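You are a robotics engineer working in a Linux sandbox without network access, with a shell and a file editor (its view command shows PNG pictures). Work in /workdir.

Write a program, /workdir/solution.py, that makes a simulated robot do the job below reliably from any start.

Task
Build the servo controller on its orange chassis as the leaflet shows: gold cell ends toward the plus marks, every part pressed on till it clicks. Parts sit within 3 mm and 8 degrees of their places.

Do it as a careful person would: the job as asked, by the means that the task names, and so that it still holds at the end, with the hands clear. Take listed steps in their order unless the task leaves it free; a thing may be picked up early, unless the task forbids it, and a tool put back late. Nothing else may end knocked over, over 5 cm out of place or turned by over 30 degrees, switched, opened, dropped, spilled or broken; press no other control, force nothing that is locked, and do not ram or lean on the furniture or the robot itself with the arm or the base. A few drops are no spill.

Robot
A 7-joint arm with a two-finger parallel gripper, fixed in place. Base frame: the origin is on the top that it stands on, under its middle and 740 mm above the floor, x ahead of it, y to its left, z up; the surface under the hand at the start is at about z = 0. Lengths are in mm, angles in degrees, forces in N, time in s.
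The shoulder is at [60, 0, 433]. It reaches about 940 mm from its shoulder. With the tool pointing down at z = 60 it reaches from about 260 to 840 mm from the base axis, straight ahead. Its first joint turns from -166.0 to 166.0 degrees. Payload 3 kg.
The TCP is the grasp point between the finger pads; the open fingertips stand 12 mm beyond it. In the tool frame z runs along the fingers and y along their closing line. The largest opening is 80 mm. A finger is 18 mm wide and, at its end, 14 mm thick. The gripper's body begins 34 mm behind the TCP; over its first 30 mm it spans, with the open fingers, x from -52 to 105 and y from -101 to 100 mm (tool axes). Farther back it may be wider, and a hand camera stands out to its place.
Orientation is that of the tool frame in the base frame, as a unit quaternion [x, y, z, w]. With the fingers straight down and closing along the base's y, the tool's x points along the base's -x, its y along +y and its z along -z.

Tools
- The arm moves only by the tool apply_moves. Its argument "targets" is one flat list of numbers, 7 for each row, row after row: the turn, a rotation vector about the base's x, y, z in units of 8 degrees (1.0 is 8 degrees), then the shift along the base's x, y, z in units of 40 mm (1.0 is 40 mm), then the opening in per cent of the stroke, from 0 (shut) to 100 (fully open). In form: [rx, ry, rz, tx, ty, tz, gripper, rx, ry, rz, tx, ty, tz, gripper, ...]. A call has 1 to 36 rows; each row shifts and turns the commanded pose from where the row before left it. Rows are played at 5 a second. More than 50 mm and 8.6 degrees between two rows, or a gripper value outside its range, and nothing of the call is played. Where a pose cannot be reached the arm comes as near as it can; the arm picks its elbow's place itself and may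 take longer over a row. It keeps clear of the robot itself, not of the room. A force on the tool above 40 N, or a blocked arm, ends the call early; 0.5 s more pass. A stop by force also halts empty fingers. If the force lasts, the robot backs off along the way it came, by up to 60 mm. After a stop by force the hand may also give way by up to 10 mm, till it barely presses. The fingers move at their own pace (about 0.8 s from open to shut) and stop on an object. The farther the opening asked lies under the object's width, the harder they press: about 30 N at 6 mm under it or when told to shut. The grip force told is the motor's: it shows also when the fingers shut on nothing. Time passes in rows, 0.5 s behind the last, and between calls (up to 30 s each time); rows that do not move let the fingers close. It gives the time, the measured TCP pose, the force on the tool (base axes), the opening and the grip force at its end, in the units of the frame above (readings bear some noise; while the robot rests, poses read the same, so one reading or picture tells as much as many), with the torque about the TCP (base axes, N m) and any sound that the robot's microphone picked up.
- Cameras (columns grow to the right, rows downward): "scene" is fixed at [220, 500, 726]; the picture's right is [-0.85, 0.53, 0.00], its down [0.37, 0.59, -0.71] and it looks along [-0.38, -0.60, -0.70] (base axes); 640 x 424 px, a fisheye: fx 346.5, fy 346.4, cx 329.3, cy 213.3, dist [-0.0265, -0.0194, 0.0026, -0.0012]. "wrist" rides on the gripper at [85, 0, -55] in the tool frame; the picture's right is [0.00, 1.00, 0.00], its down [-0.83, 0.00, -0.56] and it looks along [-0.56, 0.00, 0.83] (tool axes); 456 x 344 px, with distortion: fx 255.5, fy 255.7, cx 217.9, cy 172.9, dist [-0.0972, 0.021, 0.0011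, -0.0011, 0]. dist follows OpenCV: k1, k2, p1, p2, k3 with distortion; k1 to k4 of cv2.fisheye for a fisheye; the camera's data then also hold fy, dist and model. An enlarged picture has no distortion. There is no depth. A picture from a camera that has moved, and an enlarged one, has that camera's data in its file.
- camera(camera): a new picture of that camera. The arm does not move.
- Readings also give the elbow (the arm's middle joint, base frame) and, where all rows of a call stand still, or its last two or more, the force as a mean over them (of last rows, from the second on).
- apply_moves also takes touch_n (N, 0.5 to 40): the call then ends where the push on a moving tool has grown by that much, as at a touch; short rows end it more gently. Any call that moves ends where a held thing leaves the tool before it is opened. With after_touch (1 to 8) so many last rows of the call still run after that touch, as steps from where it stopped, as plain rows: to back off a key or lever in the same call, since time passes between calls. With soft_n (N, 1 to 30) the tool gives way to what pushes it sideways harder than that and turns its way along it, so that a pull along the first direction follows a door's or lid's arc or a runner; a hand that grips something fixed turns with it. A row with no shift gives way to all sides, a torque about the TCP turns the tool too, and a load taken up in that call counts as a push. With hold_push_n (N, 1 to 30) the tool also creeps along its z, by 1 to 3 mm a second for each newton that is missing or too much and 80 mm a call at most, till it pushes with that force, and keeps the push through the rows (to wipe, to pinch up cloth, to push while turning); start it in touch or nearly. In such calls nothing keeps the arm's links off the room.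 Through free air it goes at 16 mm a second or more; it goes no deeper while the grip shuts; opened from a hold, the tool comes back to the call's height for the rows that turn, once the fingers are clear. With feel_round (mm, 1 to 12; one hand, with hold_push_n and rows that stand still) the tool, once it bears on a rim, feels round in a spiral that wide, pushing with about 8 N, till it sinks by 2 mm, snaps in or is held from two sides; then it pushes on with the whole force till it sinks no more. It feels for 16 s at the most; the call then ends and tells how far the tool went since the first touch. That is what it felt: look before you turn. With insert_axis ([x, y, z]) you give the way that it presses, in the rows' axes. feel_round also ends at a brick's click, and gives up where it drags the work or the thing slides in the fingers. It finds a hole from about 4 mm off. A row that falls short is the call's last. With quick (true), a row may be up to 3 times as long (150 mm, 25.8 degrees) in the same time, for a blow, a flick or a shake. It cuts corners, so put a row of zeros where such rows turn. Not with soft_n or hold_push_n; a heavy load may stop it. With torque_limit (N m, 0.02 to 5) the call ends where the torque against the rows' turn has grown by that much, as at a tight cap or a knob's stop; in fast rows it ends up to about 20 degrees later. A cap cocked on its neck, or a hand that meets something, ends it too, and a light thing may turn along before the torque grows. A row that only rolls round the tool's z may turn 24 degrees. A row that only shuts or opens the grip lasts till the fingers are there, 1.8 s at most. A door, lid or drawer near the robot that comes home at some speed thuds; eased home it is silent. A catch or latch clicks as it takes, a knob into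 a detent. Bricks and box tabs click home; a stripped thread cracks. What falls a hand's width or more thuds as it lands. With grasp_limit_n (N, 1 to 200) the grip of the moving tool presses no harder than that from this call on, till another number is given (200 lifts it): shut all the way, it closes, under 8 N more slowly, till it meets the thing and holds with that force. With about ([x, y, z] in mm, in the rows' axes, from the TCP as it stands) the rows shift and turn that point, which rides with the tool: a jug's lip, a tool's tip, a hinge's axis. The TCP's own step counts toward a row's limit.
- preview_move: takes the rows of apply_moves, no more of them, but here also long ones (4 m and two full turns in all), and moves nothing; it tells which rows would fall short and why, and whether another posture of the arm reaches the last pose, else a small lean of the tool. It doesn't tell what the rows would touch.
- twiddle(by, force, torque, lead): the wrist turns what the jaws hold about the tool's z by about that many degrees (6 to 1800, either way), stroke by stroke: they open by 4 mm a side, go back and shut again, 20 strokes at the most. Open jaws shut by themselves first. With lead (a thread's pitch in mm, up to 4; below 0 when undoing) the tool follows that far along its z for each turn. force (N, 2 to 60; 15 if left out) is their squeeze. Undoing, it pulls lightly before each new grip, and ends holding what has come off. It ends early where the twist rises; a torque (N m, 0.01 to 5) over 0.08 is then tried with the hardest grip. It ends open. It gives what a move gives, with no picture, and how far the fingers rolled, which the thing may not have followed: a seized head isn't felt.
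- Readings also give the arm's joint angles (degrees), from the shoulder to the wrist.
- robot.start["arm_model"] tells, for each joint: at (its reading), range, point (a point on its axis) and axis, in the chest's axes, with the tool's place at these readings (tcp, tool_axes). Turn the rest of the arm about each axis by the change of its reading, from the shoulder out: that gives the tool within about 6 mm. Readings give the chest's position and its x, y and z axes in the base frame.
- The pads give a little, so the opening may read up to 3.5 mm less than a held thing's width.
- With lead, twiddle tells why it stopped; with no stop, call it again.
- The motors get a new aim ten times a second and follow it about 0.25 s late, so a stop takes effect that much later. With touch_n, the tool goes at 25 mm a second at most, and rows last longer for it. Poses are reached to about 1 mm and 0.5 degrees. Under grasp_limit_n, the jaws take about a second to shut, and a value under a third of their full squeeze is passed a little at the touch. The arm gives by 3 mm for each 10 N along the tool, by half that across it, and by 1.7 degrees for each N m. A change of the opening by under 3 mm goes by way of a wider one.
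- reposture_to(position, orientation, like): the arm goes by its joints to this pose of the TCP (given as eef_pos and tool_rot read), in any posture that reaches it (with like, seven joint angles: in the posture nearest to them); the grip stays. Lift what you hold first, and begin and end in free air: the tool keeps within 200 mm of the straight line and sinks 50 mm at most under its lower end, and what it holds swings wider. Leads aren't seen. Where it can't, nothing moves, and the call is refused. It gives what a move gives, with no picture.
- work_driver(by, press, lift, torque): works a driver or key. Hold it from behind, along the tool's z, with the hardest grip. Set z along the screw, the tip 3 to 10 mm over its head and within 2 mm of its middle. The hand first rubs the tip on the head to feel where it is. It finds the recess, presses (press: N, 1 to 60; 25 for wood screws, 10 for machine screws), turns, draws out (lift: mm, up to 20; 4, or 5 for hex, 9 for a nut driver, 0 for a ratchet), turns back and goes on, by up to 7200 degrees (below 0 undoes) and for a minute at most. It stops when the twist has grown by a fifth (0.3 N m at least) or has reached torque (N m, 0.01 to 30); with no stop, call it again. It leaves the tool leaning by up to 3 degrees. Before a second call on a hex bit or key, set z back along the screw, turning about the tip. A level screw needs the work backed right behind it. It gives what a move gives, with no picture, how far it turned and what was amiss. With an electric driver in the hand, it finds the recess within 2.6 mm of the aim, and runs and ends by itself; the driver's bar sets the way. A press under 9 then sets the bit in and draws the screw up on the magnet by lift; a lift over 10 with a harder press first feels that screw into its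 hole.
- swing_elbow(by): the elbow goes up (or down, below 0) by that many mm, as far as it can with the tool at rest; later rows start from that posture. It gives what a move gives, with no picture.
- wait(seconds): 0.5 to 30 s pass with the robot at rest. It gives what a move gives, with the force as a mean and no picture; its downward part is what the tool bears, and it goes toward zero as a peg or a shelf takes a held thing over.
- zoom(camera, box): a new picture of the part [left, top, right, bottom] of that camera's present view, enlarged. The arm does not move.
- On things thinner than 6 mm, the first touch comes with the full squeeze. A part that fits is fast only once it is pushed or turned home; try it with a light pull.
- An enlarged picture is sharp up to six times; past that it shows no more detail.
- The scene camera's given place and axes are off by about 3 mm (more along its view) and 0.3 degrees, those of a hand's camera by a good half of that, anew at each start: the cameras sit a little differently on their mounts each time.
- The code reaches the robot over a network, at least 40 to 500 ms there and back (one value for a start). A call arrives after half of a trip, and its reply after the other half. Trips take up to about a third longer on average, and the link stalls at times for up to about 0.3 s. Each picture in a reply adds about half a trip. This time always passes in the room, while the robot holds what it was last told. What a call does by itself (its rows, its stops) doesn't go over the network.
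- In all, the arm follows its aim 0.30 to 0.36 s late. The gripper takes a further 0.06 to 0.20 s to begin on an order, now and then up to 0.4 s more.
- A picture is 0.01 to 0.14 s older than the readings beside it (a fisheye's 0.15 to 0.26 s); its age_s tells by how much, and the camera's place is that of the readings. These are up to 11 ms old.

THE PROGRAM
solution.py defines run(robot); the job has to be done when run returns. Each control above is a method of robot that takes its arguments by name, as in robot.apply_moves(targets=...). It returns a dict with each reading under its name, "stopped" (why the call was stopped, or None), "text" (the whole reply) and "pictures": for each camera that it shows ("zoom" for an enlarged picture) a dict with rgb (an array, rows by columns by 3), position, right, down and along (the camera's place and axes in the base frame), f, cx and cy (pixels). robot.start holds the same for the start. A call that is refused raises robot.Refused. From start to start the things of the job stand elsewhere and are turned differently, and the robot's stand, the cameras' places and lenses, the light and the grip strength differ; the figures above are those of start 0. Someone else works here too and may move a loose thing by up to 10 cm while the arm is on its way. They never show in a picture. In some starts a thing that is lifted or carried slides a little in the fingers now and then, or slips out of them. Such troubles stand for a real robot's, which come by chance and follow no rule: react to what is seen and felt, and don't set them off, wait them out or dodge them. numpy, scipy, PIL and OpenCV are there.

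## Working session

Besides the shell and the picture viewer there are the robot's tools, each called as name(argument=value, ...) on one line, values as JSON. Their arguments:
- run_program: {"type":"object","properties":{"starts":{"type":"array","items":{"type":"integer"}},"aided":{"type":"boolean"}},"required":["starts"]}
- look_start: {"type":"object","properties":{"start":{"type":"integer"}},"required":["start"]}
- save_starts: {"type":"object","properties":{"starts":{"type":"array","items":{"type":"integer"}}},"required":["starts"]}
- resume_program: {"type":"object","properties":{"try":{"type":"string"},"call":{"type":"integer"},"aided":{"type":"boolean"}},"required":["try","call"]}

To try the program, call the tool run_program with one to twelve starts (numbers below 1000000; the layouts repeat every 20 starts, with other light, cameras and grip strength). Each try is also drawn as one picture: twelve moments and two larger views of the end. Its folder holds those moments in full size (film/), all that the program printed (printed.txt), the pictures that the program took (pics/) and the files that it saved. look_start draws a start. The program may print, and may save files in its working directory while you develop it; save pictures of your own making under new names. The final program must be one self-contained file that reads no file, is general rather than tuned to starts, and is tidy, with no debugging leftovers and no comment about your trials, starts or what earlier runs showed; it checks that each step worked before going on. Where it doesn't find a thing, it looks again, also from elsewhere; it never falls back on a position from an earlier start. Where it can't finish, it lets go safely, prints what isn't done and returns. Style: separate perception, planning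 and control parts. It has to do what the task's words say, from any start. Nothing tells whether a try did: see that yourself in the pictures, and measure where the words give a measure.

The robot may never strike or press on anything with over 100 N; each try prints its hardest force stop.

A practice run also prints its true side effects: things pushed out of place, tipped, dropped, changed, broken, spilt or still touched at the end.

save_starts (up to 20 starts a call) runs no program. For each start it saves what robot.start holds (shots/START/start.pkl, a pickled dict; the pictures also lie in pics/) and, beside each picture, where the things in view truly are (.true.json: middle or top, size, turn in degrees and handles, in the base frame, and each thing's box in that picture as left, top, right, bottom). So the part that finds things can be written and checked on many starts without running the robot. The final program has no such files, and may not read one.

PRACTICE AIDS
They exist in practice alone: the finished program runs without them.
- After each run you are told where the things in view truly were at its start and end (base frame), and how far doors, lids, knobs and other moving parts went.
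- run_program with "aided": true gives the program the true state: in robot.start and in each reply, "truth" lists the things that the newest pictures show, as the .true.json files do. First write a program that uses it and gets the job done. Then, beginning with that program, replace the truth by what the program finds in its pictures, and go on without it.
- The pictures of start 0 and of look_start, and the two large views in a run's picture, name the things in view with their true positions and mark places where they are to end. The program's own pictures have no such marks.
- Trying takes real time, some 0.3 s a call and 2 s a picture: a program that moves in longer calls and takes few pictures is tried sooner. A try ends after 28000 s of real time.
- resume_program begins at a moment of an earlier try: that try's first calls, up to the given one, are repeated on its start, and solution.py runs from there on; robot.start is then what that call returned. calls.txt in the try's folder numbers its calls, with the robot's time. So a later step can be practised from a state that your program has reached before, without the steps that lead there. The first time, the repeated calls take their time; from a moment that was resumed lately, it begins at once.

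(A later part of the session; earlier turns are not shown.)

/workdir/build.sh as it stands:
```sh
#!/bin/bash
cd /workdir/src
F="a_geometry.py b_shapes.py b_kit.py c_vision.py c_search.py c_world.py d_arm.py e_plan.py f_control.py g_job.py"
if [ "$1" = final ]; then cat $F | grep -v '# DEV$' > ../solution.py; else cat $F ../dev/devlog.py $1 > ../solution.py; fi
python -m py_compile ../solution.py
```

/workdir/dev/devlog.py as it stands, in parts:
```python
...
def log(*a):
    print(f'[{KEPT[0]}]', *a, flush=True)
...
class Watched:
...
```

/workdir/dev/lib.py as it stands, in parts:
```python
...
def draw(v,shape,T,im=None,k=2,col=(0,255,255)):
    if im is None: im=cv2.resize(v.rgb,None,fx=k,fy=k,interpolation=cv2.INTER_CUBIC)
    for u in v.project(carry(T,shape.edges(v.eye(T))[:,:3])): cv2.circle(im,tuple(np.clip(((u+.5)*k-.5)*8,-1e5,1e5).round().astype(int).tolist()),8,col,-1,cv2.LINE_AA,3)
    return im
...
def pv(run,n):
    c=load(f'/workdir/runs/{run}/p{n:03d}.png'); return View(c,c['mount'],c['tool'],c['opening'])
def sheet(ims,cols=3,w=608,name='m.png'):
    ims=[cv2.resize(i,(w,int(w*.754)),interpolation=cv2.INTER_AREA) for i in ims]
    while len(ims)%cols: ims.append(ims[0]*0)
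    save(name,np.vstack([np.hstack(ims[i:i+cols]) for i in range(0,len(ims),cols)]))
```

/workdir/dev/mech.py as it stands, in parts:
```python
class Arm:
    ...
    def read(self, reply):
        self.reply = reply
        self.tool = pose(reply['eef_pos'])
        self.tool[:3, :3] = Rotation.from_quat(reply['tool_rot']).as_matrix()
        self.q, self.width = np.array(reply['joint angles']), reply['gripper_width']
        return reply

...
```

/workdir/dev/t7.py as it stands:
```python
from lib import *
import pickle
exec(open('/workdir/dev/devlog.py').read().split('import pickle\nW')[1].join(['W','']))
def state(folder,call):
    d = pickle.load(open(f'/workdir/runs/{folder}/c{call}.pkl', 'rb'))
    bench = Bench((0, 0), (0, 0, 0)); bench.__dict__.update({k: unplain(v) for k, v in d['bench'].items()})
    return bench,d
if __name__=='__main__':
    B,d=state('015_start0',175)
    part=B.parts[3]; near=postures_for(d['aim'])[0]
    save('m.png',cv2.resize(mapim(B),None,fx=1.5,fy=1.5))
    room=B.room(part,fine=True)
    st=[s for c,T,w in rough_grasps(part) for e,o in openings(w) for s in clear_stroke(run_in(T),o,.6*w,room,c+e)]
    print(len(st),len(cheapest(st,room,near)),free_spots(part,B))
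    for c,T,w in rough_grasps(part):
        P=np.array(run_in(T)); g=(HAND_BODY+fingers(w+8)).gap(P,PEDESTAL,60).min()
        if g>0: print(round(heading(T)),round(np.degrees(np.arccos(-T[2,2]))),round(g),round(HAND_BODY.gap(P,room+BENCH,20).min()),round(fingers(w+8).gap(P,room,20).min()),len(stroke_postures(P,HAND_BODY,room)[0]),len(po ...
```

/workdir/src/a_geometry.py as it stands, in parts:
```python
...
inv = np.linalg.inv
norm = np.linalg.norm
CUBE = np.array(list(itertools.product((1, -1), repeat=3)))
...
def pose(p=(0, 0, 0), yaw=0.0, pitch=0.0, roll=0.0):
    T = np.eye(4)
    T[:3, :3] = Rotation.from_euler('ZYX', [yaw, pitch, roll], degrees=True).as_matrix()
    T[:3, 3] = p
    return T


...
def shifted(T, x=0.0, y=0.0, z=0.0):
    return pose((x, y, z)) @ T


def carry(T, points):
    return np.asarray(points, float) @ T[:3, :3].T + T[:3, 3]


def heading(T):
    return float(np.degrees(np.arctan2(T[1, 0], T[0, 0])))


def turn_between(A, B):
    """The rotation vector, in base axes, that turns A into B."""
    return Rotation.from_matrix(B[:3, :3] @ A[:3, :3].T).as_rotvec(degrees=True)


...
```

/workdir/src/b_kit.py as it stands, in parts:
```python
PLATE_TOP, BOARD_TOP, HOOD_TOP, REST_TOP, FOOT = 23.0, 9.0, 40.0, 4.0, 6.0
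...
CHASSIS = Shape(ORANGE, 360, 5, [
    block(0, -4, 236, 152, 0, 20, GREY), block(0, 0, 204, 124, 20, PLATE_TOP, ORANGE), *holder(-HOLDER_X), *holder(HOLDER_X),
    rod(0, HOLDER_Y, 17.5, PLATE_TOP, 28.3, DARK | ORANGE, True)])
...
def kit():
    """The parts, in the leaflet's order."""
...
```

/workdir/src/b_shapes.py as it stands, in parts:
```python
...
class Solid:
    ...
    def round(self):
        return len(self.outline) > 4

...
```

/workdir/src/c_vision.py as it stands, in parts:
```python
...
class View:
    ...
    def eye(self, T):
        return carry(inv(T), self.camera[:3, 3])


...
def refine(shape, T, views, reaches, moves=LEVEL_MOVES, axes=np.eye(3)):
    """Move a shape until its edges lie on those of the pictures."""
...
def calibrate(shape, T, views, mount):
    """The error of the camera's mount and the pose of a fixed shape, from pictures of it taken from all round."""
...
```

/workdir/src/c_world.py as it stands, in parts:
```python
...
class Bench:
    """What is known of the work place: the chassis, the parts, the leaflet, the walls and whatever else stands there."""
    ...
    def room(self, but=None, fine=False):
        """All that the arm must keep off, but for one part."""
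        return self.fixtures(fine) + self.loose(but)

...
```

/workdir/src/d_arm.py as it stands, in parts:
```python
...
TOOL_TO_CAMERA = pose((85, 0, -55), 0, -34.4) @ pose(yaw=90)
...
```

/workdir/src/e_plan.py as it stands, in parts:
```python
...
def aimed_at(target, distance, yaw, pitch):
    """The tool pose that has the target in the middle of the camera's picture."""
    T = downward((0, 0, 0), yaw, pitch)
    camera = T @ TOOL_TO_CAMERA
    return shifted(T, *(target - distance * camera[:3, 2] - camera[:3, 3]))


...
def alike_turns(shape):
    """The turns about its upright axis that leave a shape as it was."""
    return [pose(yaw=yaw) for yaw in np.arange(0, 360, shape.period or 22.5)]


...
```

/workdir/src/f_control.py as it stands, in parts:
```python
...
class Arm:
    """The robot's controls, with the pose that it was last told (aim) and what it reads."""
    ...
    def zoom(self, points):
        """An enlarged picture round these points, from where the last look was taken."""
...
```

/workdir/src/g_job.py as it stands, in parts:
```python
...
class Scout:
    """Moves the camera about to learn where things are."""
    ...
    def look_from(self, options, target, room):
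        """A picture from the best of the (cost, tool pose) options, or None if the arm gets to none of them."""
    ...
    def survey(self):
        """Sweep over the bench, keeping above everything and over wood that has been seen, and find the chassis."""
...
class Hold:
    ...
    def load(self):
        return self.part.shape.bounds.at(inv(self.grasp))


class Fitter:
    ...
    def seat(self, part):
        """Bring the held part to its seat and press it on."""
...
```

```bash
cd /workdir; for r in 021_start1 021_start2 021_start3 021_start4; do echo "## $r"; grep -E "chassis|== |  shut|  hold|Trouble|slipped" runs/$r/printed.txt | sed -E 's/ +/ /g; s/shut ([0-9.]+) .* T\[/shut \1 T[/' | awk '/shut|==|Trouble|chassis/{printf "\n"} {printf "%s | ", $0}' | grep -v "==" | cut -c1-260; echo; done
```

```text
## 021_start1

[21] chassis [296.7 84. -0.1] -45.05297358430562 [ 1.5 2.3 -0.2] [-0.1 -0. -0.1] 10 [0.84, 0.81, 0.83, 0.82, 0.61, 0.74, 0.7, 0.79, 0.77, 0.77] | 
[68] shut 55.2 T[-0.9 -0.9 -0.8] yaw 0.2 tilt 0 | [70] hold 55.2 T[-0.7 -1. -1.4] yaw 0.2 tilt 0 | [72] hold 55.2 T[-0.7 -0.9 -0.6] yaw 0.2 tilt 0 | 
[80] shut 24.8 T[-0.1 -0.1 -1.2] yaw 0.5 tilt 0 | [82] hold 24.8 T[ 0. -0. -1.2] yaw 0.4 tilt 0 | 
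[88] shut 27.3 T[-0.1 -1. -0.8] yaw 0.2 tilt 0 | [90] hold 27.2 T[ 0.4 -0.8 -0.3] yaw 0.1 tilt 0 | [92] hold 27.2 T[-0.8 -0.7 -0.3] yaw 0.1 tilt 0 | 
[100] shut 21.2 T[ 1.3 -0.2 -1. ] yaw -0.3 tilt 0 | [102] hold 21.2 T[ 1.2 -0.2 -0.2] yaw 0.1 tilt 0 | [104] hold 21.2 T[ 1.9 -0.2 -0.1] yaw 0.1 tilt 0 | 
[112] shut 14.8 T[ 1.8 0.8 -1.1] yaw -0.2 tilt 0 | [114] hold 14.8 T[ 1.6 0.7 -1.3] yaw -0.6 tilt 0 | 
[120] shut 18.9 T[ 0.6 -1. -0.6] yaw -0.0 tilt 1 | [122] hold 18.9 T[ 0.5 -1. -0.9] yaw 0.2 tilt 1 | [124] hold 18.9 T[ 0.7 -0.2 -0.7] yaw 0.2 tilt 1 | 
[132] shut 8.2 T[ 1.5 -0.6 0.1] yaw -1.0 tilt 0 | [134] hold 8.2 T[ 1.8 -0.5 -0.1] yaw -2.0 tilt 0 | 
[140] shut 19.5 T[-0.2 -0.1 -0.6] yaw -0.7 tilt 0 | [142] hold 19.5 T[-0.3 -0.3 -0.2] yaw 0.2 tilt 0 | [144] hold 19.5 T[ 0.3 0.1 -0.1] yaw 0.2 tilt 0 | 
[152] shut 21.1 T[ 1.9 -0.7 -0.4] yaw -0.7 tilt 0 | [154] hold 21.1 T[ 1.7 -0.8 -0.3] yaw -1.4 tilt 0 | [156] hold 21.1 T[ 2.2 -0.8 0.1] yaw -0.9 tilt 0 | 
Trouble with the buzzer: it was not found | 
Trouble with the buzzer: it was not found | 
Trouble with the buzzer: it was not found | 
Trouble with the buzzer: it was not found | 
Trouble with the buzzer: it was not found | 
Trouble with the buzzer: it was not found | 
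Trouble with the buzzer: it was not found | 
Trouble with the buzzer: it was not found | 
 raise Trouble(f'the {part.name} would not go on') | 
<run_path>.Trouble: the buzzer would not go on | 

## 021_start2

[21] chassis [270.9 -49.6 -0.3] -90.31326518757237 [1.4 2.3 1. ] [-0.1 0.1 0.4] 10 [0.81, 0.8, 0.82, 0.8, 0.63, 0.74, 0.69, 0.77, 0.76, 0.74] | 
[59] shut 55.7 T[-0.4 -0.5 -0.8] yaw 0.0 tilt 0 | [61] hold 55.7 T[-0.4 -0.4 -0.5] yaw 0.3 tilt 0 | [63] hold 55.7 T[ 0.1 -0.7 -0.8] yaw 0.3 tilt 0 | 
[79] shut 26.8 T[ 0.9 -0.4 -0.9] yaw 1.0 tilt 0 | [81] hold 26.8 T[ 1.3 -1.3 2. ] yaw 0.3 tilt 0 | [83] hold 26.8 T[ 1.1 -0.7 2. ] yaw 0.3 tilt 0 | 
Trouble with the display module: it found no way in | [85] hold 26.8 T[ 0.7 -1.2 1.5] yaw 0.0 tilt 1 | 
[91] shut 26.9 T[-0.4 -0.5 -0.9] yaw 0.3 tilt 0 | [93] hold 26.9 T[ 0.3 -0.7 -0.9] yaw 0.1 tilt 0 | [95] hold 26.9 T[ 0.1 -0.4 -0.6] yaw 0.1 tilt 0 | 
[103] shut 21.1 T[-0.3 -0.1 -0.9] yaw 0.2 tilt 0 | [105] hold 21.1 T[-1.1 -0.4 -0.6] yaw 0.4 tilt 0 | [107] hold 21.1 T[-0.8 -0.6 -0.6] yaw 0.4 tilt 0 | 
[115] shut 14.6 T[ 1.2 -1.2 0.1] yaw -2.4 tilt 2 | [117] hold 14.5 T[ 0.9 -0.7 -0. ] yaw -3.0 tilt 1 | 
[125] shut 18.5 T[ 0.7 0.5 -0.8] yaw 0.3 tilt 0 | [127] hold 18.4 T[ 0.6 0.8 -1.1] yaw 0.3 tilt 0 | [129] hold 18.4 T[ 1. 0.5 -0.7] yaw 0.3 tilt 0 | 
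Trouble with the relay: it found no way in | [131] hold 18.4 T[0.8 1.2 0.7] yaw 1.3 tilt 0 | 
[137] shut 18.6 T[ 1.5 -0.1 -0.8] yaw -0.2 tilt 0 | [139] hold 18.8 T[0.8 1.1 1.5] yaw -0.8 tilt 0 | [141] hold 18.5 T[1.4 0.7 2.1] yaw -1.0 tilt 0 | 
[149] shut 19.1 T[ 0.1 -1.1 -0.8] yaw 0.8 tilt 0 | [151] hold 19.1 T[ 0.3 -0.5 -1. ] yaw 0.3 tilt 0 | [153] hold 19.1 T[ 0.1 -1. -0.5] yaw 0.3 tilt 0 | 
[161] shut 12.5 T[-0.3 0.3 -0.6] yaw 0.2 tilt 0 | [163] hold 12.1 T[-0.7 0.2 -0.2] yaw 0.0 tilt 0 | 
[169] shut 21.3 T[ 1. -0.8 -0.6] yaw 0.7 tilt 0 | [171] hold 21.3 T[ 0.4 -0.7 -1. ] yaw 0.3 tilt 0 | [173] hold 21.3 T[ 1.1 -0.8 -0.2] yaw 0.3 tilt 0 | 
[181] shut 14.9 T[ 1.1 1.1 -0.2] yaw -0.0 tilt 0 | [183] hold 14.9 T[ 0.2 0.5 -0.2] yaw 0.0 tilt 0 | [185] hold 14.9 T[ 0.6 0.7 -0.3] yaw 0.0 tilt 0 | 
[195] shut 17.3 T[ 8.2 0.4 -0.3] yaw -0.9 tilt 0 | [197] hold 17.3 T[8.7 0.7 1.3] yaw -0.1 tilt 2 | 
[203] shut 63.7 T[-1.4 -0.3 -0.3] yaw 0.8 tilt 0 | [205] hold 63.7 T[-0.8 -0.4 -0.6] yaw 0.3 tilt 0 | [207] hold 63.7 T[-1.6 0.3 0. ] yaw 0.3 tilt 0 | 
[217] shut 64.0 T[ 0.3 0.2 -0.3] yaw 0.5 tilt 1 | [219] hold 64.0 T[-0.7 0.9 0.1] yaw 0.4 tilt 1 | [221] hold 64.0 T[-0.6 0.6 -0.2] yaw 0.3 tilt 1 | 
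[231] shut 13.6 T[-0.2 -0.8 -0.3] yaw 0.8 tilt 0 | [233] hold 13.6 T[-0.5 0.3 0.3] yaw 0.2 tilt 0 | [235] hold 13.6 T[-0.2 0.1 -0.4] yaw 0.3 tilt 0 | 
[243] shut 16.5 T[ 0.8 -0.6 -0.6] yaw 0.0 tilt 0 | [245] hold 16.5 T[ 1.1 -1. 0.5] yaw 0.0 tilt 0 | [247] hold 16.5 T[ 1.2 -0.6 -0.2] yaw -0.0 tilt 0 | 
Trouble with the knob: it did not click | [249] hold 16.5 T[ 0.5 -0.9 -0. ] yaw 0.0 tilt 5 | 
[255] shut 17.1 T[-0.3 -0.6 -0.9] yaw 0.0 tilt 0 | [257] hold 17.1 T[-0.5 -0.3 0.2] yaw 0.0 tilt 0 | [259] hold 17.1 T[ 0.1 -0.7 -0.3] yaw 0.0 tilt 0 | 

## 021_start3

[21] chassis [ 191. -191.8 -0.4] -135.06925273804902 [-0.2 1.2 -4.2] [-0. 0. -0.2] 10 [0.83, 0.81, 0.82, 0.81, 0.61, 0.75, 0.74, 0.79, 0.75, 0.72] | 
Trouble with the main board: there is no place from which it can be taken to its seat | 
Trouble with the main board: there is no place from which it can be taken to its seat | 
Trouble with the main board: there is no place from which it can be taken to its seat | 
Trouble with the main board: there is no place from which it can be taken to its seat | 
Trouble with the main board: there is no place from which it can be taken to its seat | 
Trouble with the main board: there is no place from which it can be taken to its seat | 
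Trouble with the main board: there is no place from which it can be taken to its seat | 
Trouble with the main board: there is no place from which it can be taken to its seat | 
 raise Trouble(f'the {part.name} would not go on') | 
<run_path>.Trouble: the main board would not go on | 

## 021_start4

[21] chassis [269.7 51.5 -0.7] -90.02907650346555 [1.7 0.7 0.9] [-0. 0. 0.1] 10 [0.79, 0.75, 0.81, 0.82, 0.73, 0.82, 0.69, 0.79, 0.77, 0.76] | 
[69] shut 55.2 T[ 1.9 0.2 -1.2] yaw 0.2 tilt 0 | [71] hold 55.2 T[ 2.3 -0.2 -1.4] yaw 0.2 tilt 0 | [73] hold 55.2 T[ 2.1 -0.4 -0.9] yaw 0.2 tilt 0 | 
Trouble with the main board: it found no way in | [75] hold 55.2 T[ 1.9 -0.1 -1.1] yaw -0.1 tilt 0 | 
[81] shut 55.2 T[-0.9 -0.3 -1.2] yaw 0.0 tilt 0 | [83] hold 55.0 T[-0.3 -0.7 4.1] yaw 0.0 tilt 0 | [85] hold 55.0 T[-1.1 0.1 4.4] yaw -0.0 tilt 0 | 
[93] shut 26.9 T[-0.6 -0.5 -1.4] yaw 0.3 tilt 0 | [95] hold 26.9 T[-0.5 0.3 -1.6] yaw 0.2 tilt 1 | [97] hold 26.9 T[-0.6 -0.2 -1. ] yaw 0.2 tilt 1 | 
[105] shut 21.0 T[-0.1 0.7 -1.3] yaw 0.2 tilt 0 | [107] hold 21.0 T[-0.4 1.3 -0.7] yaw 0.0 tilt 0 | [109] hold 21.0 T[ 0.1 1. -0.9] yaw 0.0 tilt 0 | 
[117] shut 19.0 T[ 0.6 -1.6 -1.2] yaw 0.1 tilt 0 | [119] hold 19.0 T[ 0.6 -0.9 -1.2] yaw 0.2 tilt 0 | [121] hold 19.0 T[ 0.8 -1.3 -0.9] yaw 0.2 tilt 0 | 
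[129] shut 7.8 T[ 0.9 0.9 -1.2] yaw -0.9 tilt 0 | [131] hold 8.3 T[ 0.9 0.7 -1.3] yaw -0.7 tilt 0 | 
[137] shut 19.3 T[ 2.3 0.1 -1.2] yaw -0.3 tilt 0 | [139] hold 19.3 T[ 2. 0.5 -1.1] yaw 0.2 tilt 0 | [141] hold 19.3 T[ 1.9 0.3 -1.9] yaw 0.1 tilt 0 | 
[149] shut 12.1 T[ 1.6 -0.2 -1. ] yaw -0.0 tilt 0 | [151] hold 12.2 T[ 1.1 -0.4 1.3] yaw 0.8 tilt 1 | 
[157] shut 21.3 T[ 2.2 0.7 -1. ] yaw 0.1 tilt 0 | [159] hold 21.3 T[ 3.2 0.4 -1.4] yaw -0.2 tilt 0 | [161] hold 21.3 T[ 3. 1. -1.1] yaw -0.2 tilt 0 | 
[169] shut 14.6 T[ 0.6 -1.8 -0.4] yaw 0.0 tilt 1 | [171] hold 14.6 T[ 1.1 -1.1 -0.1] yaw 0.0 tilt 1 | 
[177] shut 14.6 T[ 1.9 -0.7 -0.7] yaw -0.0 tilt 1 | [179] hold 14.6 T[ 2.4 -1.5 -1. ] yaw 0.0 tilt 1 | [181] hold 14.6 T[ 2.2 -1. -0.5] yaw 0.0 tilt 1 | 
[191] shut 17.2 T[13.2 -1.2 -0.8] yaw -58.4 tilt 0 | [193] hold 17.2 T[13.6 -2.2 1.8] yaw -58.3 tilt 6 | 
[201] shut 64.0 T[ 0.1 -0.6 -0.7] yaw 0.2 tilt 0 | 
Trouble with the first cell: there is no clear way for the arm | [203] hold 64.0 T[ 0.1 -0.8 -0.8] yaw -0.1 tilt 0 | 
[209] shut 64.0 T[ 0.7 -0.8 -0.7] yaw -0.1 tilt 0 | [211] hold 64.0 T[ 0.7 -0.6 -0.7] yaw 0.0 tilt 0 | [213] hold 64.0 T[ 0.1 -0.5 -0.9] yaw 0.0 tilt 0 | 
[223] shut 64.1 T[ 0.1 -0.6 -0.7] yaw -0.3 tilt 0 | 
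Trouble with the second cell: the arm was stopped: the held thing left the tool; the commanded pose is now the measured one | The second cell has slipped out of the fingers. | 
[232] shut 64.4 T[-0.4 -0.2 -0.7] yaw 0.2 tilt 64 | [234] hold 64.4 T[ 0.4 -0.1 -0.9] yaw 0.3 tilt 65 | [236] hold 64.4 T[ 0. -0.8 -0.8] yaw 0.3 tilt 65 | 
Trouble with the second cell: it found no way in | [238] hold 64.4 T[ 0.2 -0.2 -0.8] yaw 0.1 tilt 64 | 
[244] shut 64.1 T[ 1.1 1.3 -0.7] yaw 0.0 tilt 56 | [246] hold 64.1 T[ 1.2 1.7 -1.5] yaw 0.1 tilt 55 | [248] hold 64.1 T[ 1.6 1.4 -1.5] yaw 0.0 tilt 55 | 
[258] shut 13.5 T[ 0.3 -0.5 -0.7] yaw -0.1 tilt 0 | [260] hold 13.5 T[ 0.1 -0.6 -1.6] yaw 0.1 tilt 0 | [262] hold 13.5 T[ 0.5 -0.3 -0.3] yaw -0.0 tilt 0 | 
[274] shut 16.8 T[ 1.1 -1.1 -1.3] yaw 0.0 tilt 0 | [276] hold 16.8 T[ 1.2 -1. -0.6] yaw -0.0 tilt 0 | [278] hold 16.8 T[ 0.9 -0.7 -1.2] yaw -0.0 tilt 0 | 
```

```bash
cd /workdir/dev; cat > t9.py <<'EOF'
from lib import *
run='021_start4'
ims=[]
for h in (159,119,171,107,71,139):
    d=json.load(open(f'/workdir/runs/{run}/h{h:03d}.json')); part=next(p for p in kit() if p.name==d['part'])
    v=pv(run,d['ref']); w=pv(run,d['ref']-1)
    T=np.array(v.tool)@inv(np.array(d['grasp']))
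    print(d['part'], 'zoom vs wide', turn_between(w.given,v.given), (v.given-w.given)[:3,3], v.focal, v.centre, 'part in tool', inv(np.array(d['grasp']))[:3,3], d['truth'])
    print('   cam in tool', (inv(v.tool)@v.given)[:3,3], turn_between(TOOL_TO_CAMERA,inv(v.tool)@w.given))
    ims.append(draw(v,part.shape,T))
sheet(ims,3)
EOF
python t9.py
```

```text
terminal block zoom vs wide [-0. -0. -0.] [0. 0. 0.] [755.2 755.2] [244.8 -82.1] part in tool [-0.76 -0.57 20.34] T[ 3.2  0.4 -1.4] yaw -0.2 tilt 0
   cam in tool [ 84.02  -0.59 -54.06] [ 0.09  0.18 -0.06]
relay zoom vs wide [ 0.  0. -0.] [0. 0. 0.] [700.7 700.7] [264.8 -78.5] part in tool [-0.27  1.15 19.74] T[ 0.6 -0.9 -1.2] yaw 0.2 tilt 0
   cam in tool [ 84.97   1.11 -53.9 ] [-0.1   0.18 -0.02]
buzzer zoom vs wide [-0.   -0.   -0.01] [0. 0. 0.] [703.3 703.3] [261.6 -75.3] part in tool [-6.86  1.07 19.8 ] T[ 1.1 -1.1 -0.1] yaw 0.0 tilt 1
   cam in tool [ 84.45   1.02 -54.14] [-0.07  0.06 -0.08]
driver module zoom vs wide [0. 0. 0.] [0. 0. 0.] [678.9 678.9] [234.5 -60. ] part in tool [-0.94 -1.14 22.05] T[-0.4  1.3 -0.7] yaw 0.0 tilt 0
   cam in tool [ 85.67  -1.05 -54.02] [ 0.08  0.28 -0.04]
main board zoom vs wide [ 0.01 -0.    0.01] [0. 0. 0.] [229.4 229.4] [215.9 175.1] part in tool [-0.22  0.24 13.74] T[ 2.3 -0.2 -1.4] yaw 0.2 tilt 0
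   cam in tool [ 84.08   0.26 -54.2 ] [-0.02  0.11 -0.08]
fuse zoom vs wide [0. 0. 0.] [0. 0. 0.] [811.9 811.9] [233.5 -96. ] part in tool [-0.58 -0.47 20.94] T[ 2.   0.5 -1.1] yaw 0.2 tilt 0
   cam in tool [ 84.13  -0.47 -54.  ] [ 0.05  0.1  -0.06]
```

View /workdir/dev/m.png

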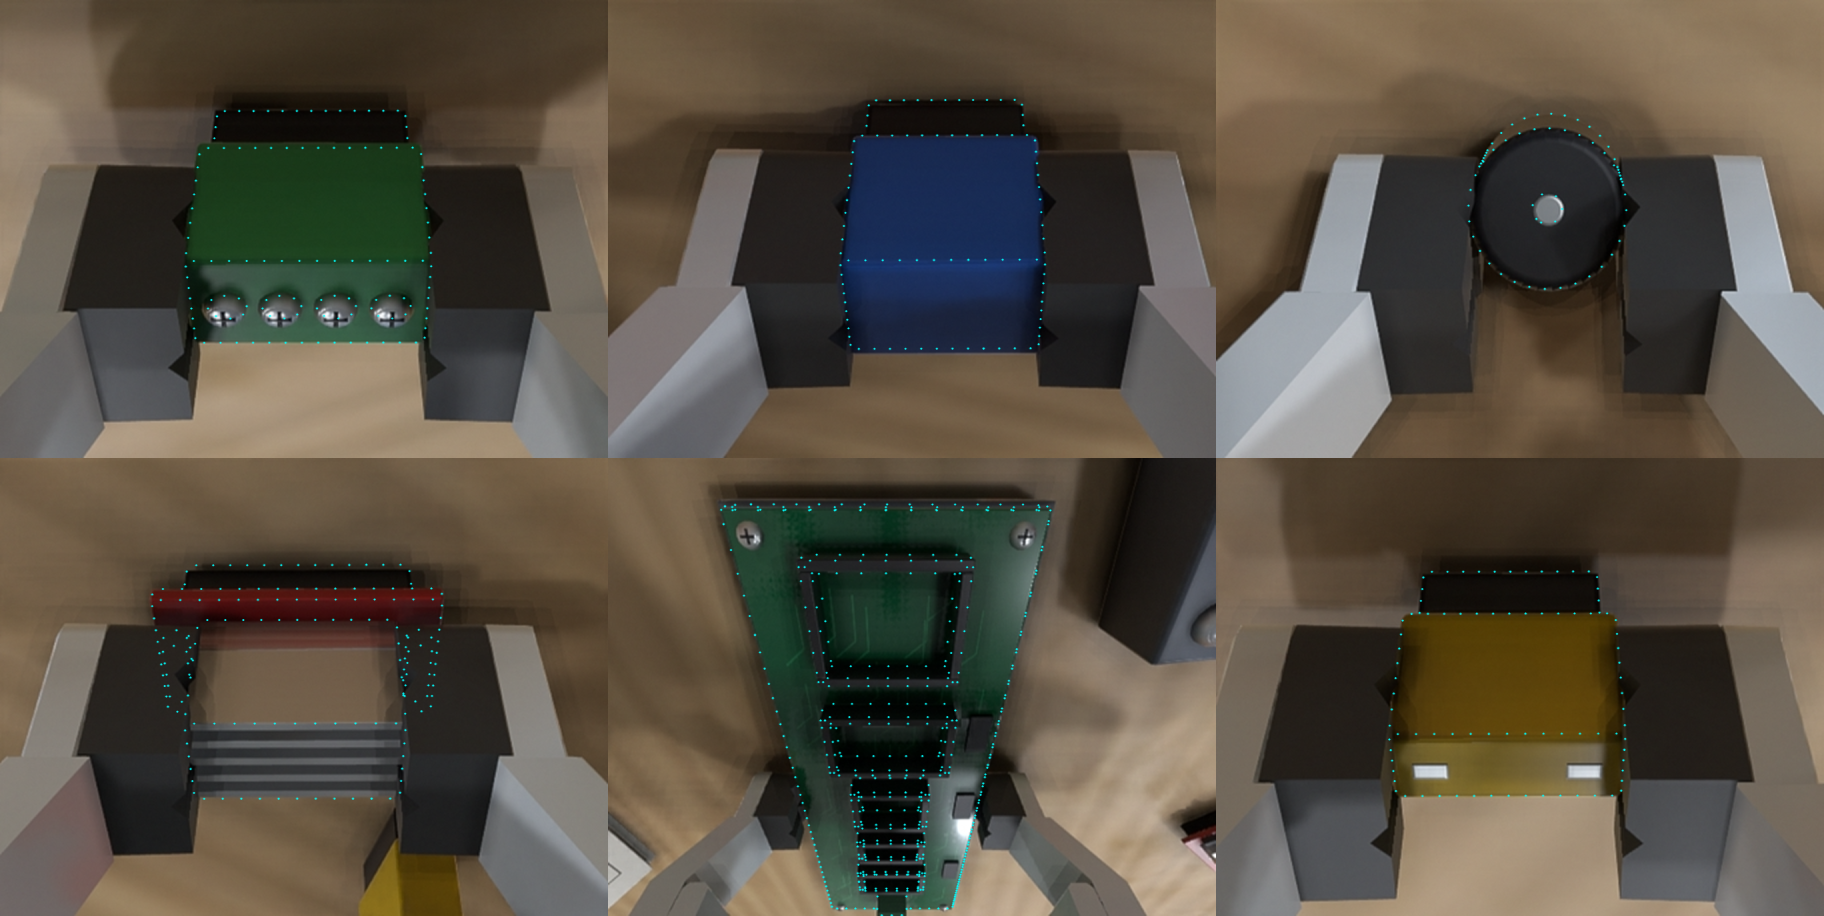

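```bash
cd /workdir/dev; cat > t10.py <<'EOF'
from lib import *
for run in ('021_start1','021_start2','021_start3','021_start4','015_start0'):
    A=[];b=[];rot=[];Rs=[];P=[]
    for f in sorted(glob.glob(f'/workdir/runs/{run}/p*.json')):
        if 'pics' in f: continue
        c=json.load(open(f))
        if 'dist' not in c: continue
        T=np.array(c['tool']); G=pose(c['position']); G[:3,:3]=Rotation.from_matrix(np.c_[c['right'],c['down'],c['along']]).as_matrix()
        A.append(np.c_[T[:3,:3],np.eye(3)]); b.append(G[:3,3]-T[:3,3]); rot.append(turn_between(T@TOOL_TO_CAMERA,G)); P.append(T[:3,3])
    A=np.array(A);b=np.array(b);rot=np.array(rot)
    x=np.linalg.lstsq(A.reshape(-1,6),b.ravel(),rcond=None)[0]; r=b-A@x
    y=np.linalg.lstsq(A.reshape(-1,6),rot.ravel(),rcond=None)[0]; rr=rot-A@y
    print(run,len(A),'pos tool/base',x,'res',r.std(0),'rot tool/base',y,'res',rr.std(0))
c=json.load(open('/workdir/runs/021_start4/p156.json')); print(c)
EOF
python t10.py
```

```text
021_start1 146 pos tool/base [ 85.1   -0.   -54.92  -0.19  -0.8   -0.69] res [0.22 0.22 0.25] rot tool/base [-0.01  0.16  0.02 -0.05  0.02 -0.03] res [0.08 0.08 0.07]
021_start2 120 pos tool/base [ 85.18  -0.   -55.01   1.     0.08  -0.95] res [0.18 0.15 0.17] rot tool/base [-0.01  0.17 -0.01  0.08  0.07 -0.04] res [0.05 0.05 0.05]
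021_start3 16 pos tool/base [ 85.21  -0.02 -55.21   0.38  -0.73  -1.02] res [0.33 0.23 0.14] rot tool/base [ 0.01  0.2  -0.03 -0.06  0.07 -0.07] res [0.09 0.1  0.09]
021_start4 125 pos tool/base [ 85.06   0.04 -54.94  -0.25   1.08  -0.89] res [0.18 0.17 0.15] rot tool/base [0.01 0.19 0.01 0.1  0.01 0.06] res [0.05 0.05 0.05]
015_start0 34 pos tool/base [ 85.11  -0.03 -55.12   0.67   0.42  -0.84] res [0.17 0.21 0.15] rot tool/base [-0.01  0.18 -0.02  0.01  0.   -0.06] res [0.05 0.06 0.05]
{'position': [400.6, 225.3, 73.5], 'right': [-0.5474, -0.8369, -0.0011], 'down': [-0.6915, 0.4515, 0.5639], 'along': [-0.4715, 0.3094, -0.8258], 'f': 255.5, 'cx': 217.9, 'cy': 172.9, 'fy': 255.7, 'dist': [-0.0972, 0.021, 0.0011, -0.0011, 0.0], 'model': 'radial', 'age_s': 0.044, 'opening': 21.3, 'tool': [[0.8363341506921539, -0.5482166671168643, -0.0019168414934156097, 329.9], [-0.5482166671168643, -0.8363361515705395, 0.0005722512182848271, 270.9], [-0.0019168414934156097, 0.0005722512182848271, -0.9999979991216145, 19.6], [0.0, 0.0, 0.0, 1.0]], 'mount': [[0.9999994016252886, -0.0010828800098003672, 0.00015530598527234516, 1.7016306191935489], [0.0010827716674567738, 0.9999991715934466, 0.0006960013916116848, 0.7388078498086552], [-0.00015605954260961805, -0.0006958328142214127, 0.9999997457310249, 0.9263134294590112], [0.0, 0.0, 0.0, 1.0]]}
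```

```bash
cd /workdir/dev; cat > t11.py <<'EOF'
from t7 import *
def tv(run,n,mount):
    v=pv(run,n); v.tool=np.array(v.tool); v.given=v.tool; v.camera=v.tool@mount; return v
for run in ('021_start1','021_start2','021_start4'):
    cs=sorted(int(f.split('/c')[-1][:-4]) for f in glob.glob(f'/workdir/runs/{run}/c*.pkl'))
    B,d=state(run,cs[0])
    ns=[n for n in range(7,22) if 'dist' not in json.load(open(f'/workdir/runs/{run}/p{n:03d}.json'))]
    views=[tv(run,n,TOOL_TO_CAMERA) for n in ns]
    C,M=calibrate(CHASSIS,B.chassis,views,TOOL_TO_CAMERA)
    print(run,ns,C[:3,3],heading(C),B.chassis[:3,3],(inv(TOOL_TO_CAMERA)@M)[:3,3],turn_between(pose(),inv(TOOL_TO_CAMERA)@M))
    print('  per view', np.array([(refine(CHASSIS,C,[v],(1,.6))-C)[:2,3] for v in views]).std(0))
    lines=open(f'/workdir/runs/{run}/printed.txt').read().split('\n')
    for f in sorted(glob.glob(f'/workdir/runs/{run}/h*.json')):
        h=json.load(open(f)); n=h['now']
        t=[l for l in lines if l.startswith(f'[{n}]   touch')]
        if not t: continue
        part=next(p for p in B.parts if p.name==h['part']); G=np.array(h['grasp'])
        v=tv(run,h['ref'],M); T=v.tool@inv(G)
        T=shifted(T,z=C[2,3]-T[2,3]) if abs(T[2,3])<2 else T
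        T=refine(part.shape,T,[v],(2,1.5,1,.6)); G2=inv(T)@v.tool
        now=tv(run,n,M).tool
        turn=min(alike_turns(part.shape),key=lambda u:norm(turn_between(B.chassis@part.seat@u@G,now)))
        old=B.chassis@part.seat@turn@G; new=C@part.seat@turn@G2
        offs=np.array([[float(x) for x in re.search(r'\) \[(.*?)\]',l).group(1).split()] for l in t])
        rel=(offs+old[:3,3]-new[:3,3]); loc=rel@C[:3,:3]
        ok=loc[-1,2]<3 or 'True' in t[-1]
        print(f'  {n} {part.name:15s} y in tool {inv(G2)[1,3]:5.2f} yaw {turn_between(old,new)[2]:5.2f}', 'IN ' if ok else 'out', loc[-1], '| nearest misses', *[l for l in sorted(loc[:-1],key=lambda l:abs(l[:2]).max())[:2]])
EOF
python t11.py
```

```text
021_start1 [8, 9, 11, 12, 14, 15, 17, 18, 20, 21] [296.91  84.95  -0.25] -45.34853553353121 [296.7   83.97  -0.14] [2.15 1.62 0.64] [ 0.07 -0.19  0.14]
  per view [0.18 0.13]
  72 main board      y in tool  0.18 yaw -0.06 IN  [ 0.06 -0.23  0.9 ] | nearest misses
  92 display module  y in tool  0.26 yaw -0.11 IN  [-0.34 -0.63 -0.2 ] | nearest misses
  104 driver module   y in tool  0.31 yaw -0.10 IN  [0.7  0.18 0.8 ] | nearest misses [-0.08  0.81  4.9 ] [-0.42 -0.82  5.  ]
  124 relay           y in tool  0.14 yaw  0.24 IN  [-0.87 -0.44  0.8 ] | nearest misses [ 0.33 -0.65  5.3 ] [0.89 1.2  5.7 ]
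  144 fuse            y in tool  0.30 yaw  0.12 IN  [ 0.02 -0.66  1.  ] | nearest misses
  156 terminal block  y in tool  0.61 yaw -0.42 IN  [-1.34 -0.43  0.8 ] | nearest misses [0.91 0.86 5.4 ] [ 0.29 -1.2   5.6 ]
021_start2 [8, 9, 11, 12, 14, 15, 17, 18, 20, 21] [269.92 -50.09   0.13] -89.7686597410212 [270.89 -49.64  -0.29] [0.22 1.73 1.45] [ 0.05  0.27 -0.06]
  per view [0.15 0.2 ]
  63 main board      y in tool -0.71 yaw  0.08 IN  [-0.4  -0.89  0.9 ] | nearest misses [ 0.2  -0.09  5.  ] [-0.39  1.21  6.1 ]
  83 display module  y in tool -0.61 yaw  0.08 out [ 0.89 -0.93  7.  ] | nearest misses [-0.01  0.07  7.1 ] [ 0.09 -0.63  6.7 ]
  95 display module  y in tool -0.63 yaw  0.00 IN  [ 0.24 -0.16 -0.2 ] | nearest misses [0.34 0.44 4.8 ] [0.14 2.04 5.8 ]
  107 driver module   y in tool -0.52 yaw  0.11 IN  [-0.07 -0.53  0.5 ] | nearest misses [0.03 0.57 4.9 ] [0.63 0.36 4.4 ]
  129 relay           y in tool -0.59 yaw -0.20 out [1.25 0.04 4.1 ] | nearest misses [0.05 0.54 5.  ] [-1.35  0.65  5.7 ]
  141 relay           y in tool -0.46 yaw -0.16 IN  [ 0.34 -0.55  2.4 ] | nearest misses [-0.25  0.75  7.4 ] [0.95 0.54 7.4 ]
  153 fuse            y in tool -0.59 yaw  0.15 IN  [ 0.64 -0.43  0.7 ] | nearest misses
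  173 terminal block  y in tool -0.53 yaw -0.10 IN  [-0.43 -0.51  0.8 ] | nearest misses
  185 buzzer          y in tool -0.56 yaw  0.54 IN  [0.23 2.39 1.1 ] | nearest misses
  207 first cell      y in tool -1.29 yaw -0.09 IN  [-1.41  1.31  0.4 ] | nearest misses
  221 second cell     y in tool -1.23 yaw -0.11 IN  [-1.31  1.12  0.4 ] | nearest misses
  235 hood            y in tool  4.07 yaw -0.06 IN  [-0.46 -1.04  0.3 ] | nearest misses
  247 knob            y in tool -0.64 yaw  0.68 IN  [-1.05  0.26  1.2 ] | nearest misses [-1.05 -0.34  3.1 ]
  259 knob            y in tool -0.60 yaw  1.47 IN  [ 0.31 -0.75  0.3 ] | nearest misses
021_start4 [8, 9, 11, 12, 14, 15, 17, 18, 20, 21] [269.66  49.94  -0.69] -90.83247255160137 [269.66  51.49  -0.74] [1.91 0.52 1.92] [ 0.18 -0.01  0.79]
  per view [0.05 0.29]
  73 main board      y in tool -0.35 yaw -0.04 out [-2.19 -2.02  6.1 ] | nearest misses [ 0.29 -0.39  5.4 ] [-1.   -1.11  5.9 ]
  85 main board      y in tool -0.39 yaw -0.07 IN  [-0.57 -0.07  5.5 ] | nearest misses
  97 display module  y in tool -0.37 yaw  0.03 IN  [ 0.93 -0.87  1.2 ] | nearest misses [-0.17 -0.49  4.8 ] [ 0.04 -1.48  4.3 ]
  109 driver module   y in tool -0.32 yaw  0.43 IN  [ 0.59 -0.27 -0.1 ] | nearest misses
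  121 relay           y in tool -0.34 yaw  0.12 IN  [-1.13  0.84  0.8 ] | nearest misses [-1.83  1.03  4.  ] [-2.23  0.62  4.4 ]
  141 fuse            y in tool -0.26 yaw  0.73 IN  [-1.58  0.73 -0.1 ] | nearest misses [-0.97  0.04  4.9 ] [-1.28  0.34  4.2 ]
  161 terminal block  y in tool -0.18 yaw  0.61 IN  [-2.7   1.14 -0.3 ] | nearest misses [-0.08 -0.12  5.7 ] [-0.28 -0.12  5.5 ]
  181 buzzer          y in tool -0.19 yaw -0.52 IN  [-3.89  0.62  1.  ] | nearest misses
  213 first cell      y in tool -0.93 yaw  0.42 IN  [-0.65 -0.52  0.6 ] | nearest misses [-2.65 -0.55  6.  ]
  236 second cell     y in tool -0.88 yaw  0.20 out [-3.01 -0.99  6.  ] | nearest misses [-1.12  0.04  4.4 ] [-1.82 -0.17  5.  ]
  248 second cell     y in tool -0.79 yaw  0.69 IN  [-0.24  1.13 -0.1 ] | nearest misses
  262 hood            y in tool -4.99 yaw -0.02 IN  [-1.13  0.01  1.  ] | nearest misses
  278 knob            y in tool -0.34 yaw  0.30 IN  [0.42 1.42 0.1 ] | nearest misses [ 0.15 -0.58  9.3 ] [-0.67  0.81  8.2 ]
```

```bash
cd /workdir; cat > dev/exp1.py <<'EOF'

def run(robot):
    robot = Watched(robot)
    arm = Arm(robot)
    bench = Bench(arm.tool[:2, 3], robot.start['pictures']['scene']['position'])
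    scout = Scout(arm, bench)
    scout.survey()
    log('chassis', json.dumps(bench.chassis.tolist()))
    C = bench.chassis
    for turn in range(0, 360, 45):
        for distance, lean, x in ((260, 22, 0), (260, 40, 0), (150, 0, -40), (150, 0, 40), (170, 22, 0)):
            target = carry(C, (x, -10, PLATE_TOP))
            if scout.look_from([(0, aimed_at(target, distance, heading(C) + turn, lean))], target, bench.room()):
                log('view', turn, distance, lean, x)
                if distance > 200:
                    [arm.zoom(carry(C, (x, 0, PLATE_TOP) + CUBE * (55, 66, 0))) for x in (-55, 55)]
                else:
                    arm.zoom(carry(C, (x, -10, PLATE_TOP) + CUBE * (40, 40, 0)))
EOF
./build.sh ../dev/exp1.py
```

```text
(no output)
```

run_program(starts=[4,1], aided=true)

```text
start 4: the program ran to its end; ended at 124 s after 113 calls; force stops 0; side effects: none; picture: runs/025_start4/film.png
truly, at the start (base frame, mm): main board middle [399.0, 218.0, 26.0], turned 83.0 degrees; display module middle [267.0, 389.0, 9.0], turned 118.0 degrees; driver module middle [279.0, 262.0, 11.0], turned 41.0 degrees; relay middle [407.0, 107.0, 11.0], turned 21.0 degrees; fuse middle [249.0, 217.0, 10.0], turned 117.0 degrees; terminal block middle [408.0, -14.0, 10.0], turned -34.0 degrees; buzzer middle [140.0, 270.0, 9.0], turned 61.0 degrees; lithium cell middle [195.0, -284.0, 9.0], turned 91.0 degrees; lithium cell middle [452.0, -180.0, 9.0], turned -122.0 degrees; controller hood middle [344.0, -194.0, 29.0], turned -92.0 degrees; knob middle [153.0, -248.0, 9.0], turned 151.0 degrees; servo controller leaflet middle [597.0, 45.0, 133.0], turned -90.0 degrees; cell rest middle [195.0, -130.0, 7.0], turned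 -90.0 degrees
truly, at the end (base frame, mm): main board middle [399.0, 218.0, 26.0], turned 83.0 degrees; display module middle [267.0, 389.0, 9.0], turned 118.0 degrees; driver module middle [279.0, 262.0, 11.0], turned 41.0 degrees; relay middle [407.0, 107.0, 11.0], turned 21.0 degrees; fuse middle [249.0, 217.0, 10.0], turned 117.0 degrees; terminal block middle [408.0, -14.0, 10.0], turned -34.0 degrees; buzzer middle [140.0, 270.0, 9.0], turned 61.0 degrees; lithium cell middle [195.0, -284.0, 9.0], turned 91.0 degrees; lithium cell middle [452.0, -180.0, 9.0], turned -122.0 degrees; controller hood middle [344.0, -194.0, 29.0], turned -92.0 degrees; knob middle [153.0, -248.0, 9.0], turned 151.0 degrees; cell rest middle [195.0, -130.0, 7.0], turned -90.0 degrees; servo controller leaflet middle [597.0, 45.0, 133.0], turned -90.0 degrees; thumb nut middle [200.0, 465.0, 7.0], turned -90.0 degrees; joint servo middle [282.0, 480.0, 16.0], turned 96.0 degrees
 [ -20.7   24.4    7.   159.8 -144.2    4.9 -140. ]
[11] REFUSED 23.333333333333332 [ -10.3   24.8   13.7  160.5 -127.5    7.5 -140.1] [ -20.7   24.4    7.   159.8 -144.2    4.9 -140. ]
[11] REFUSED 7.777777777777778 [ -16.6   24.4    8.6  160.  -138.     5.5 -140.8] [ -20.7   24.4    7.   159.8 -144.2    4.9 -140. ]
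[11]     short [ 2.5 18.4 -1.3] [0.3 0.  0.7]
Could not look at [257.  10.]: the arm found no way
[11] REFUSED 70.0 [-34.5  20.4  58.6 163.5 107.6 -18.2 -64.2] [-19.2  16.2  24.6 168.6 108.1  16.1 -14. ]
[11] REFUSED 23.333333333333332 [-26.2  18.   41.1 166.  108.6  -0.8 -39.8] [-19.2  16.2  24.6 168.6 108.1  16.1 -14. ]
[11] REFUSED 7.777777777777778 [-25.8  18.1  37.2 166.4 109.5   4.  -32.7] [-21.5  16.8  30.1 167.7 108.2  10.5 -22.6]
[11] REFUSED 7.777777777777778 [-30.1  18.7  37.4 167.  109.5   7.6 -25.7] [-19.2  16.2  24.6 168.6 108.1  16.1 -14. ]
[11]     short [ 3.7 -0.7  3.1] [ 0.1 -0.4 -0.3]
Could not look at [258.  50.]: the arm found no way
[12] view 45 260 22 0
Could not look at [258.  50.]: there is no clear way for the arm
[15] view 45 150 0 -40
[17] view 45 150 0 40
[19] view 45 170 22 0
[21] view 90 260 22 0
[24] view 90 260 40 0
[27] view 90 150 0 -40
Could not look at [257.  10.]: there is no clear way for the arm
[29] view 90 170 22 0
Could not look at [258.  50.]: there is no clear way for the arm
[31] view 135 260 40 0
[34] view 135 150 0 -40
Could not look at [257.  10.]: there is no clear way for the arm
[36] view 135 170 22 0
[38] view 180 260 22 0
[41] view 180 260 40 0
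[44] view 180 150 0 -40
Could not look at [257.  10.]: there is no clear way for the arm
[46] view 180 170 22 0
Could not look at [258.  50.]: there is no clear way for the arm
Could not look at [258.  50.]: there is no clear way for the arm
[48] view 225 150 0 -40
Could not look at [257.  10.]: there is no clear way for the arm
Could not look at [258.  50.]: there is no clear way for the arm
Could not look at [258.  50.]: there is no clear way for the arm
Could not look at [258.  50.]: there is no clear way for the arm
[50] view 270 150 0 -40
Could not look at [257.  10.]: there is no clear way for the arm
Could not look at [258.  50.]: there is no clear way for the arm
Could not look at [258.  50.]: there is no clear way for the arm
Could not look at [258.  50.]: there is no clear way for the arm
[52] view 315 150 0 -40
Could not look at [257.  10.]: there is no clear way for the arm
Could not look at [258.  50.]: there is no clear way for the arm

start 1: the program ran to its end; ended at 196 s after 158 calls; force stops 0; side effects: none; picture: runs/025_start1/film.png
truly, at the start (base frame, mm): main board middle [169.0, 344.0, 26.0], turned -50.0 degrees; display module middle [3.0, 244.0, 9.0], turned -16.0 degrees; driver module middle [97.0, 311.0, 11.0], turned 47.0 degrees; relay middle [278.0, 367.0, 11.0], turned 76.0 degrees; fuse middle [416.0, 214.0, 10.0], turned -9.0 degrees; terminal block middle [382.0, 163.0, 10.0], turned 54.0 degrees; buzzer middle [279.0, 223.0, 9.0], turned 18.0 degrees; lithium cell middle [518.0, -156.0, 9.0], turned 163.0 degrees; lithium cell middle [380.0, -286.0, 9.0], turned -124.0 degrees; controller hood middle [583.0, -33.0, 29.0], turned -34.0 degrees; knob middle [417.0, -18.0, 9.0], turned 145.0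 degrees; servo controller leaflet middle [520.0, 308.0, 133.0], turned -45.0 degrees; cell rest middle [371.0, -95.0, 7.0], turned -45.0 degrees
truly, at the end (base frame, mm): main board middle [169.0, 344.0, 26.0], turned -50.0 degrees; display module middle [3.0, 244.0, 9.0], turned -16.0 degrees; driver module middle [97.0, 311.0, 11.0], turned 47.0 degrees; relay middle [278.0, 367.0, 11.0], turned 76.0 degrees; fuse middle [416.0, 214.0, 10.0], turned -9.0 degrees; terminal block middle [382.0, 163.0, 10.0], turned 54.0 degrees; buzzer middle [279.0, 223.0, 9.0], turned 18.0 degrees; lithium cell middle [518.0, -156.0, 9.0], turned 163.0 degrees; controller hood middle [583.0, -33.0, 29.0], turned -34.0 degrees; knob middle [417.0, -18.0, 9.0], turned 145.0 degrees; cell rest middle [371.0, -95.0, 7.0], turned -45.0 degrees; servo controller leaflet middle [520.0, 308.0, 133.0], turned -45.0 degrees; thumb nut middle [-46.0, 329.0, 7.0], turned -45.0 degrees
[6] chassis [[0.7051923372430119, 0.7090160558786647, 0.0, 293.2980433941579], [-0.7090160558786648, 0.7051923372430118, 0.0, 81.95595067145979], [0.0, 0.0, 0.9999999999999996, 1.4210854715202002e-14], [0.0, 0.0, 0.0, 1.0]]
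[7] view 0 260 22 0
[10] view 0 260 40 0
[13] view 0 150 0 -40
[15] view 0 150 0 40
[17] view 0 170 22 0
[19] view 45 260 22 0
[22] view 45 260 40 0
[25] view 45 150 0 -40
[27] view 45 150 0 40
[29] view 45 170 22 0
[31] view 90 260 22 0
[34] view 90 260 40 0
[37] view 90 150 0 -40
[39] view 90 150 0 40
[41] view 90 170 22 0
[42] DEV [ -87.   -32.2  116.6  147.4 -160.7  -30.5  103. ] [ -82.9  -36.5  110.5  148.6 -151.4  -32.    92.5]
[43] view 135 260 22 0
[46] view 135 260 40 0
[49] view 135 150 0 -40
[51] view 135 150 0 40
[53] view 135 170 22 0
[55] view 180 260 22 0
[58] view 180 260 40 0
[61] view 180 150 0 -40
[63] view 180 150 0 40
[65] view 180 170 22 0
[67] view 225 260 22 0
Could not look at [286.  75.]: there is no clear way for the arm
[70] view 225 150 0 -40
[72] view 225 150 0 40
[74] view 225 170 22 0
Could not look at [286.  75.]: there is no clear way for the arm
Could not look at [286.  75.]: there is no clear way for the arm
[76] view 270 150 0 -40
[78] view 270 150 0 40
[80] view 270 170 22 0
[82] view 315 260 22 0
[85] view 315 260 40 0
[88] view 315 150 0 -40
[90] view 315 150 0 40
[92] view 315 170 22 0
```

```bash
cd /workdir/dev; cat > t12.py <<'EOF'
from t7 import *
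def loadrun(run):
    lines=open(f'/workdir/runs/{run}/printed.txt').read().split('\n')
    C=np.array(json.loads([l for l in lines if '] chassis' in l][0].split('chassis')[1]))
    items=[]
    for l in lines:
        m=re.match(r'\[(\d+)\] view (.*)',l)
        if m:
            n=int(m.group(1)); k=tuple(map(int,m.group(2).split()))
            items.append((k,n,[n+1,n+2] if k[1]>200 else [n+1]))
    return C,items
def gv(run,n,mode):
    v=pv(run,n); v.tool=np.array(v.tool)
    if mode=='tool': v.given=v.tool@TOOL_TO_CAMERA
    v.camera=v.given; return v
if __name__=='__main__':
  for run in ('025_start1','025_start4'):
    C0,items=loadrun(run)
    for mode in ('given','tool'):
      for name,sel in (('all',lambda k:True),('far',lambda k:k[1]>200),('near',lambda k:k[1]<200)):
        vs=[(k,gv(run,n,mode)) for k,_,ns in items for n in ns if sel(k)]
        C,M=calibrate(CHASSIS,C0,[v for _,v in vs],np.eye(4))
        res=np.array([(refine(CHASSIS,C,[v],(1,.6))-C)[:2,3] for _,v in vs])
        print(run,mode,name,len(vs),C[:3,3],round(heading(C),2),M[:3,3],turn_between(pose(),M),'res',res.std(0))
    vs=[(k,gv(run,n,'tool')) for k,_,ns in items for n in ns]
    C,M=calibrate(CHASSIS,C0,[v for _,v in vs],np.eye(4))
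    if run=='025_start1': sheet([draw(v,CHASSIS,C) for k,v in vs if k[0] in (0,90) and k[1]<200])
EOF
python t12.py
```

```text
025_start1 given all 50 [296.71  83.85  -0.58] -45.0 [1.67 1.99 0.14] [-0.09 -0.09 -0.21] res [0.14 0.15]
025_start1 given far 26 [296.78  83.75  -0.51] -45.34 [1.38 2.62 0.14] [ 0.04 -0.03  0.14] res [0.12 0.12]
025_start1 given near 24 [296.67  83.93  -0.91] -44.97 [1.4  1.2  0.44] [-0.33  0.01 -0.2 ] res [0.14 0.14]
025_start1 tool all 50 [297.    84.77   1.07] -44.97 [ 1.36  2.92 -0.67] [ 0.28 -0.01 -0.15] res [0.23 0.3 ]
025_start1 tool far 26 [296.83  84.89   2.16] -44.03 [ 1.24  3.44 -1.68] [ 0.39  0.01 -1.1 ] res [0.22 0.23]
025_start1 tool near 24 [295.31  83.52   0.21] -44.95 [-1.06  1.84 -0.15] [ 0.19  0.03 -0.23] res [0.39 0.47]
025_start4 given all 27 [269.66  51.62  -0.96] -89.96 [1.67 0.18 1.09] [-0.14  0.03 -0.01] res [0.12 0.13]
025_start4 given far 14 [269.66  51.76  -0.97] -89.66 [1.66 0.77 1.14] [-0.02  0.04 -0.31] res [0.05 0.09]
025_start4 given near 13 [269.65  51.47  -1.04] -90.01 [ 1.82 -0.1   1.33] [-0.22 -0.03 -0.01] res [0.15 0.05]
025_start4 tool all 27 [269.87  50.25   0.44] -90.0 [1.47 0.2  0.65] [-0.01  0.11 -0.06] res [0.25 0.2 ]
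025_start4 tool far 14 [269.86  50.02   1.09] -91.78 [2.53 1.06 0.16] [ 0.16 -0.11  1.71] res [0.28 0.12]
025_start4 tool near 13 [269.92  50.1   -0.14] -89.96 [ 1.41 -0.15  1.29] [-0.05  0.13 -0.1 ] res [0.15 0.15]
```

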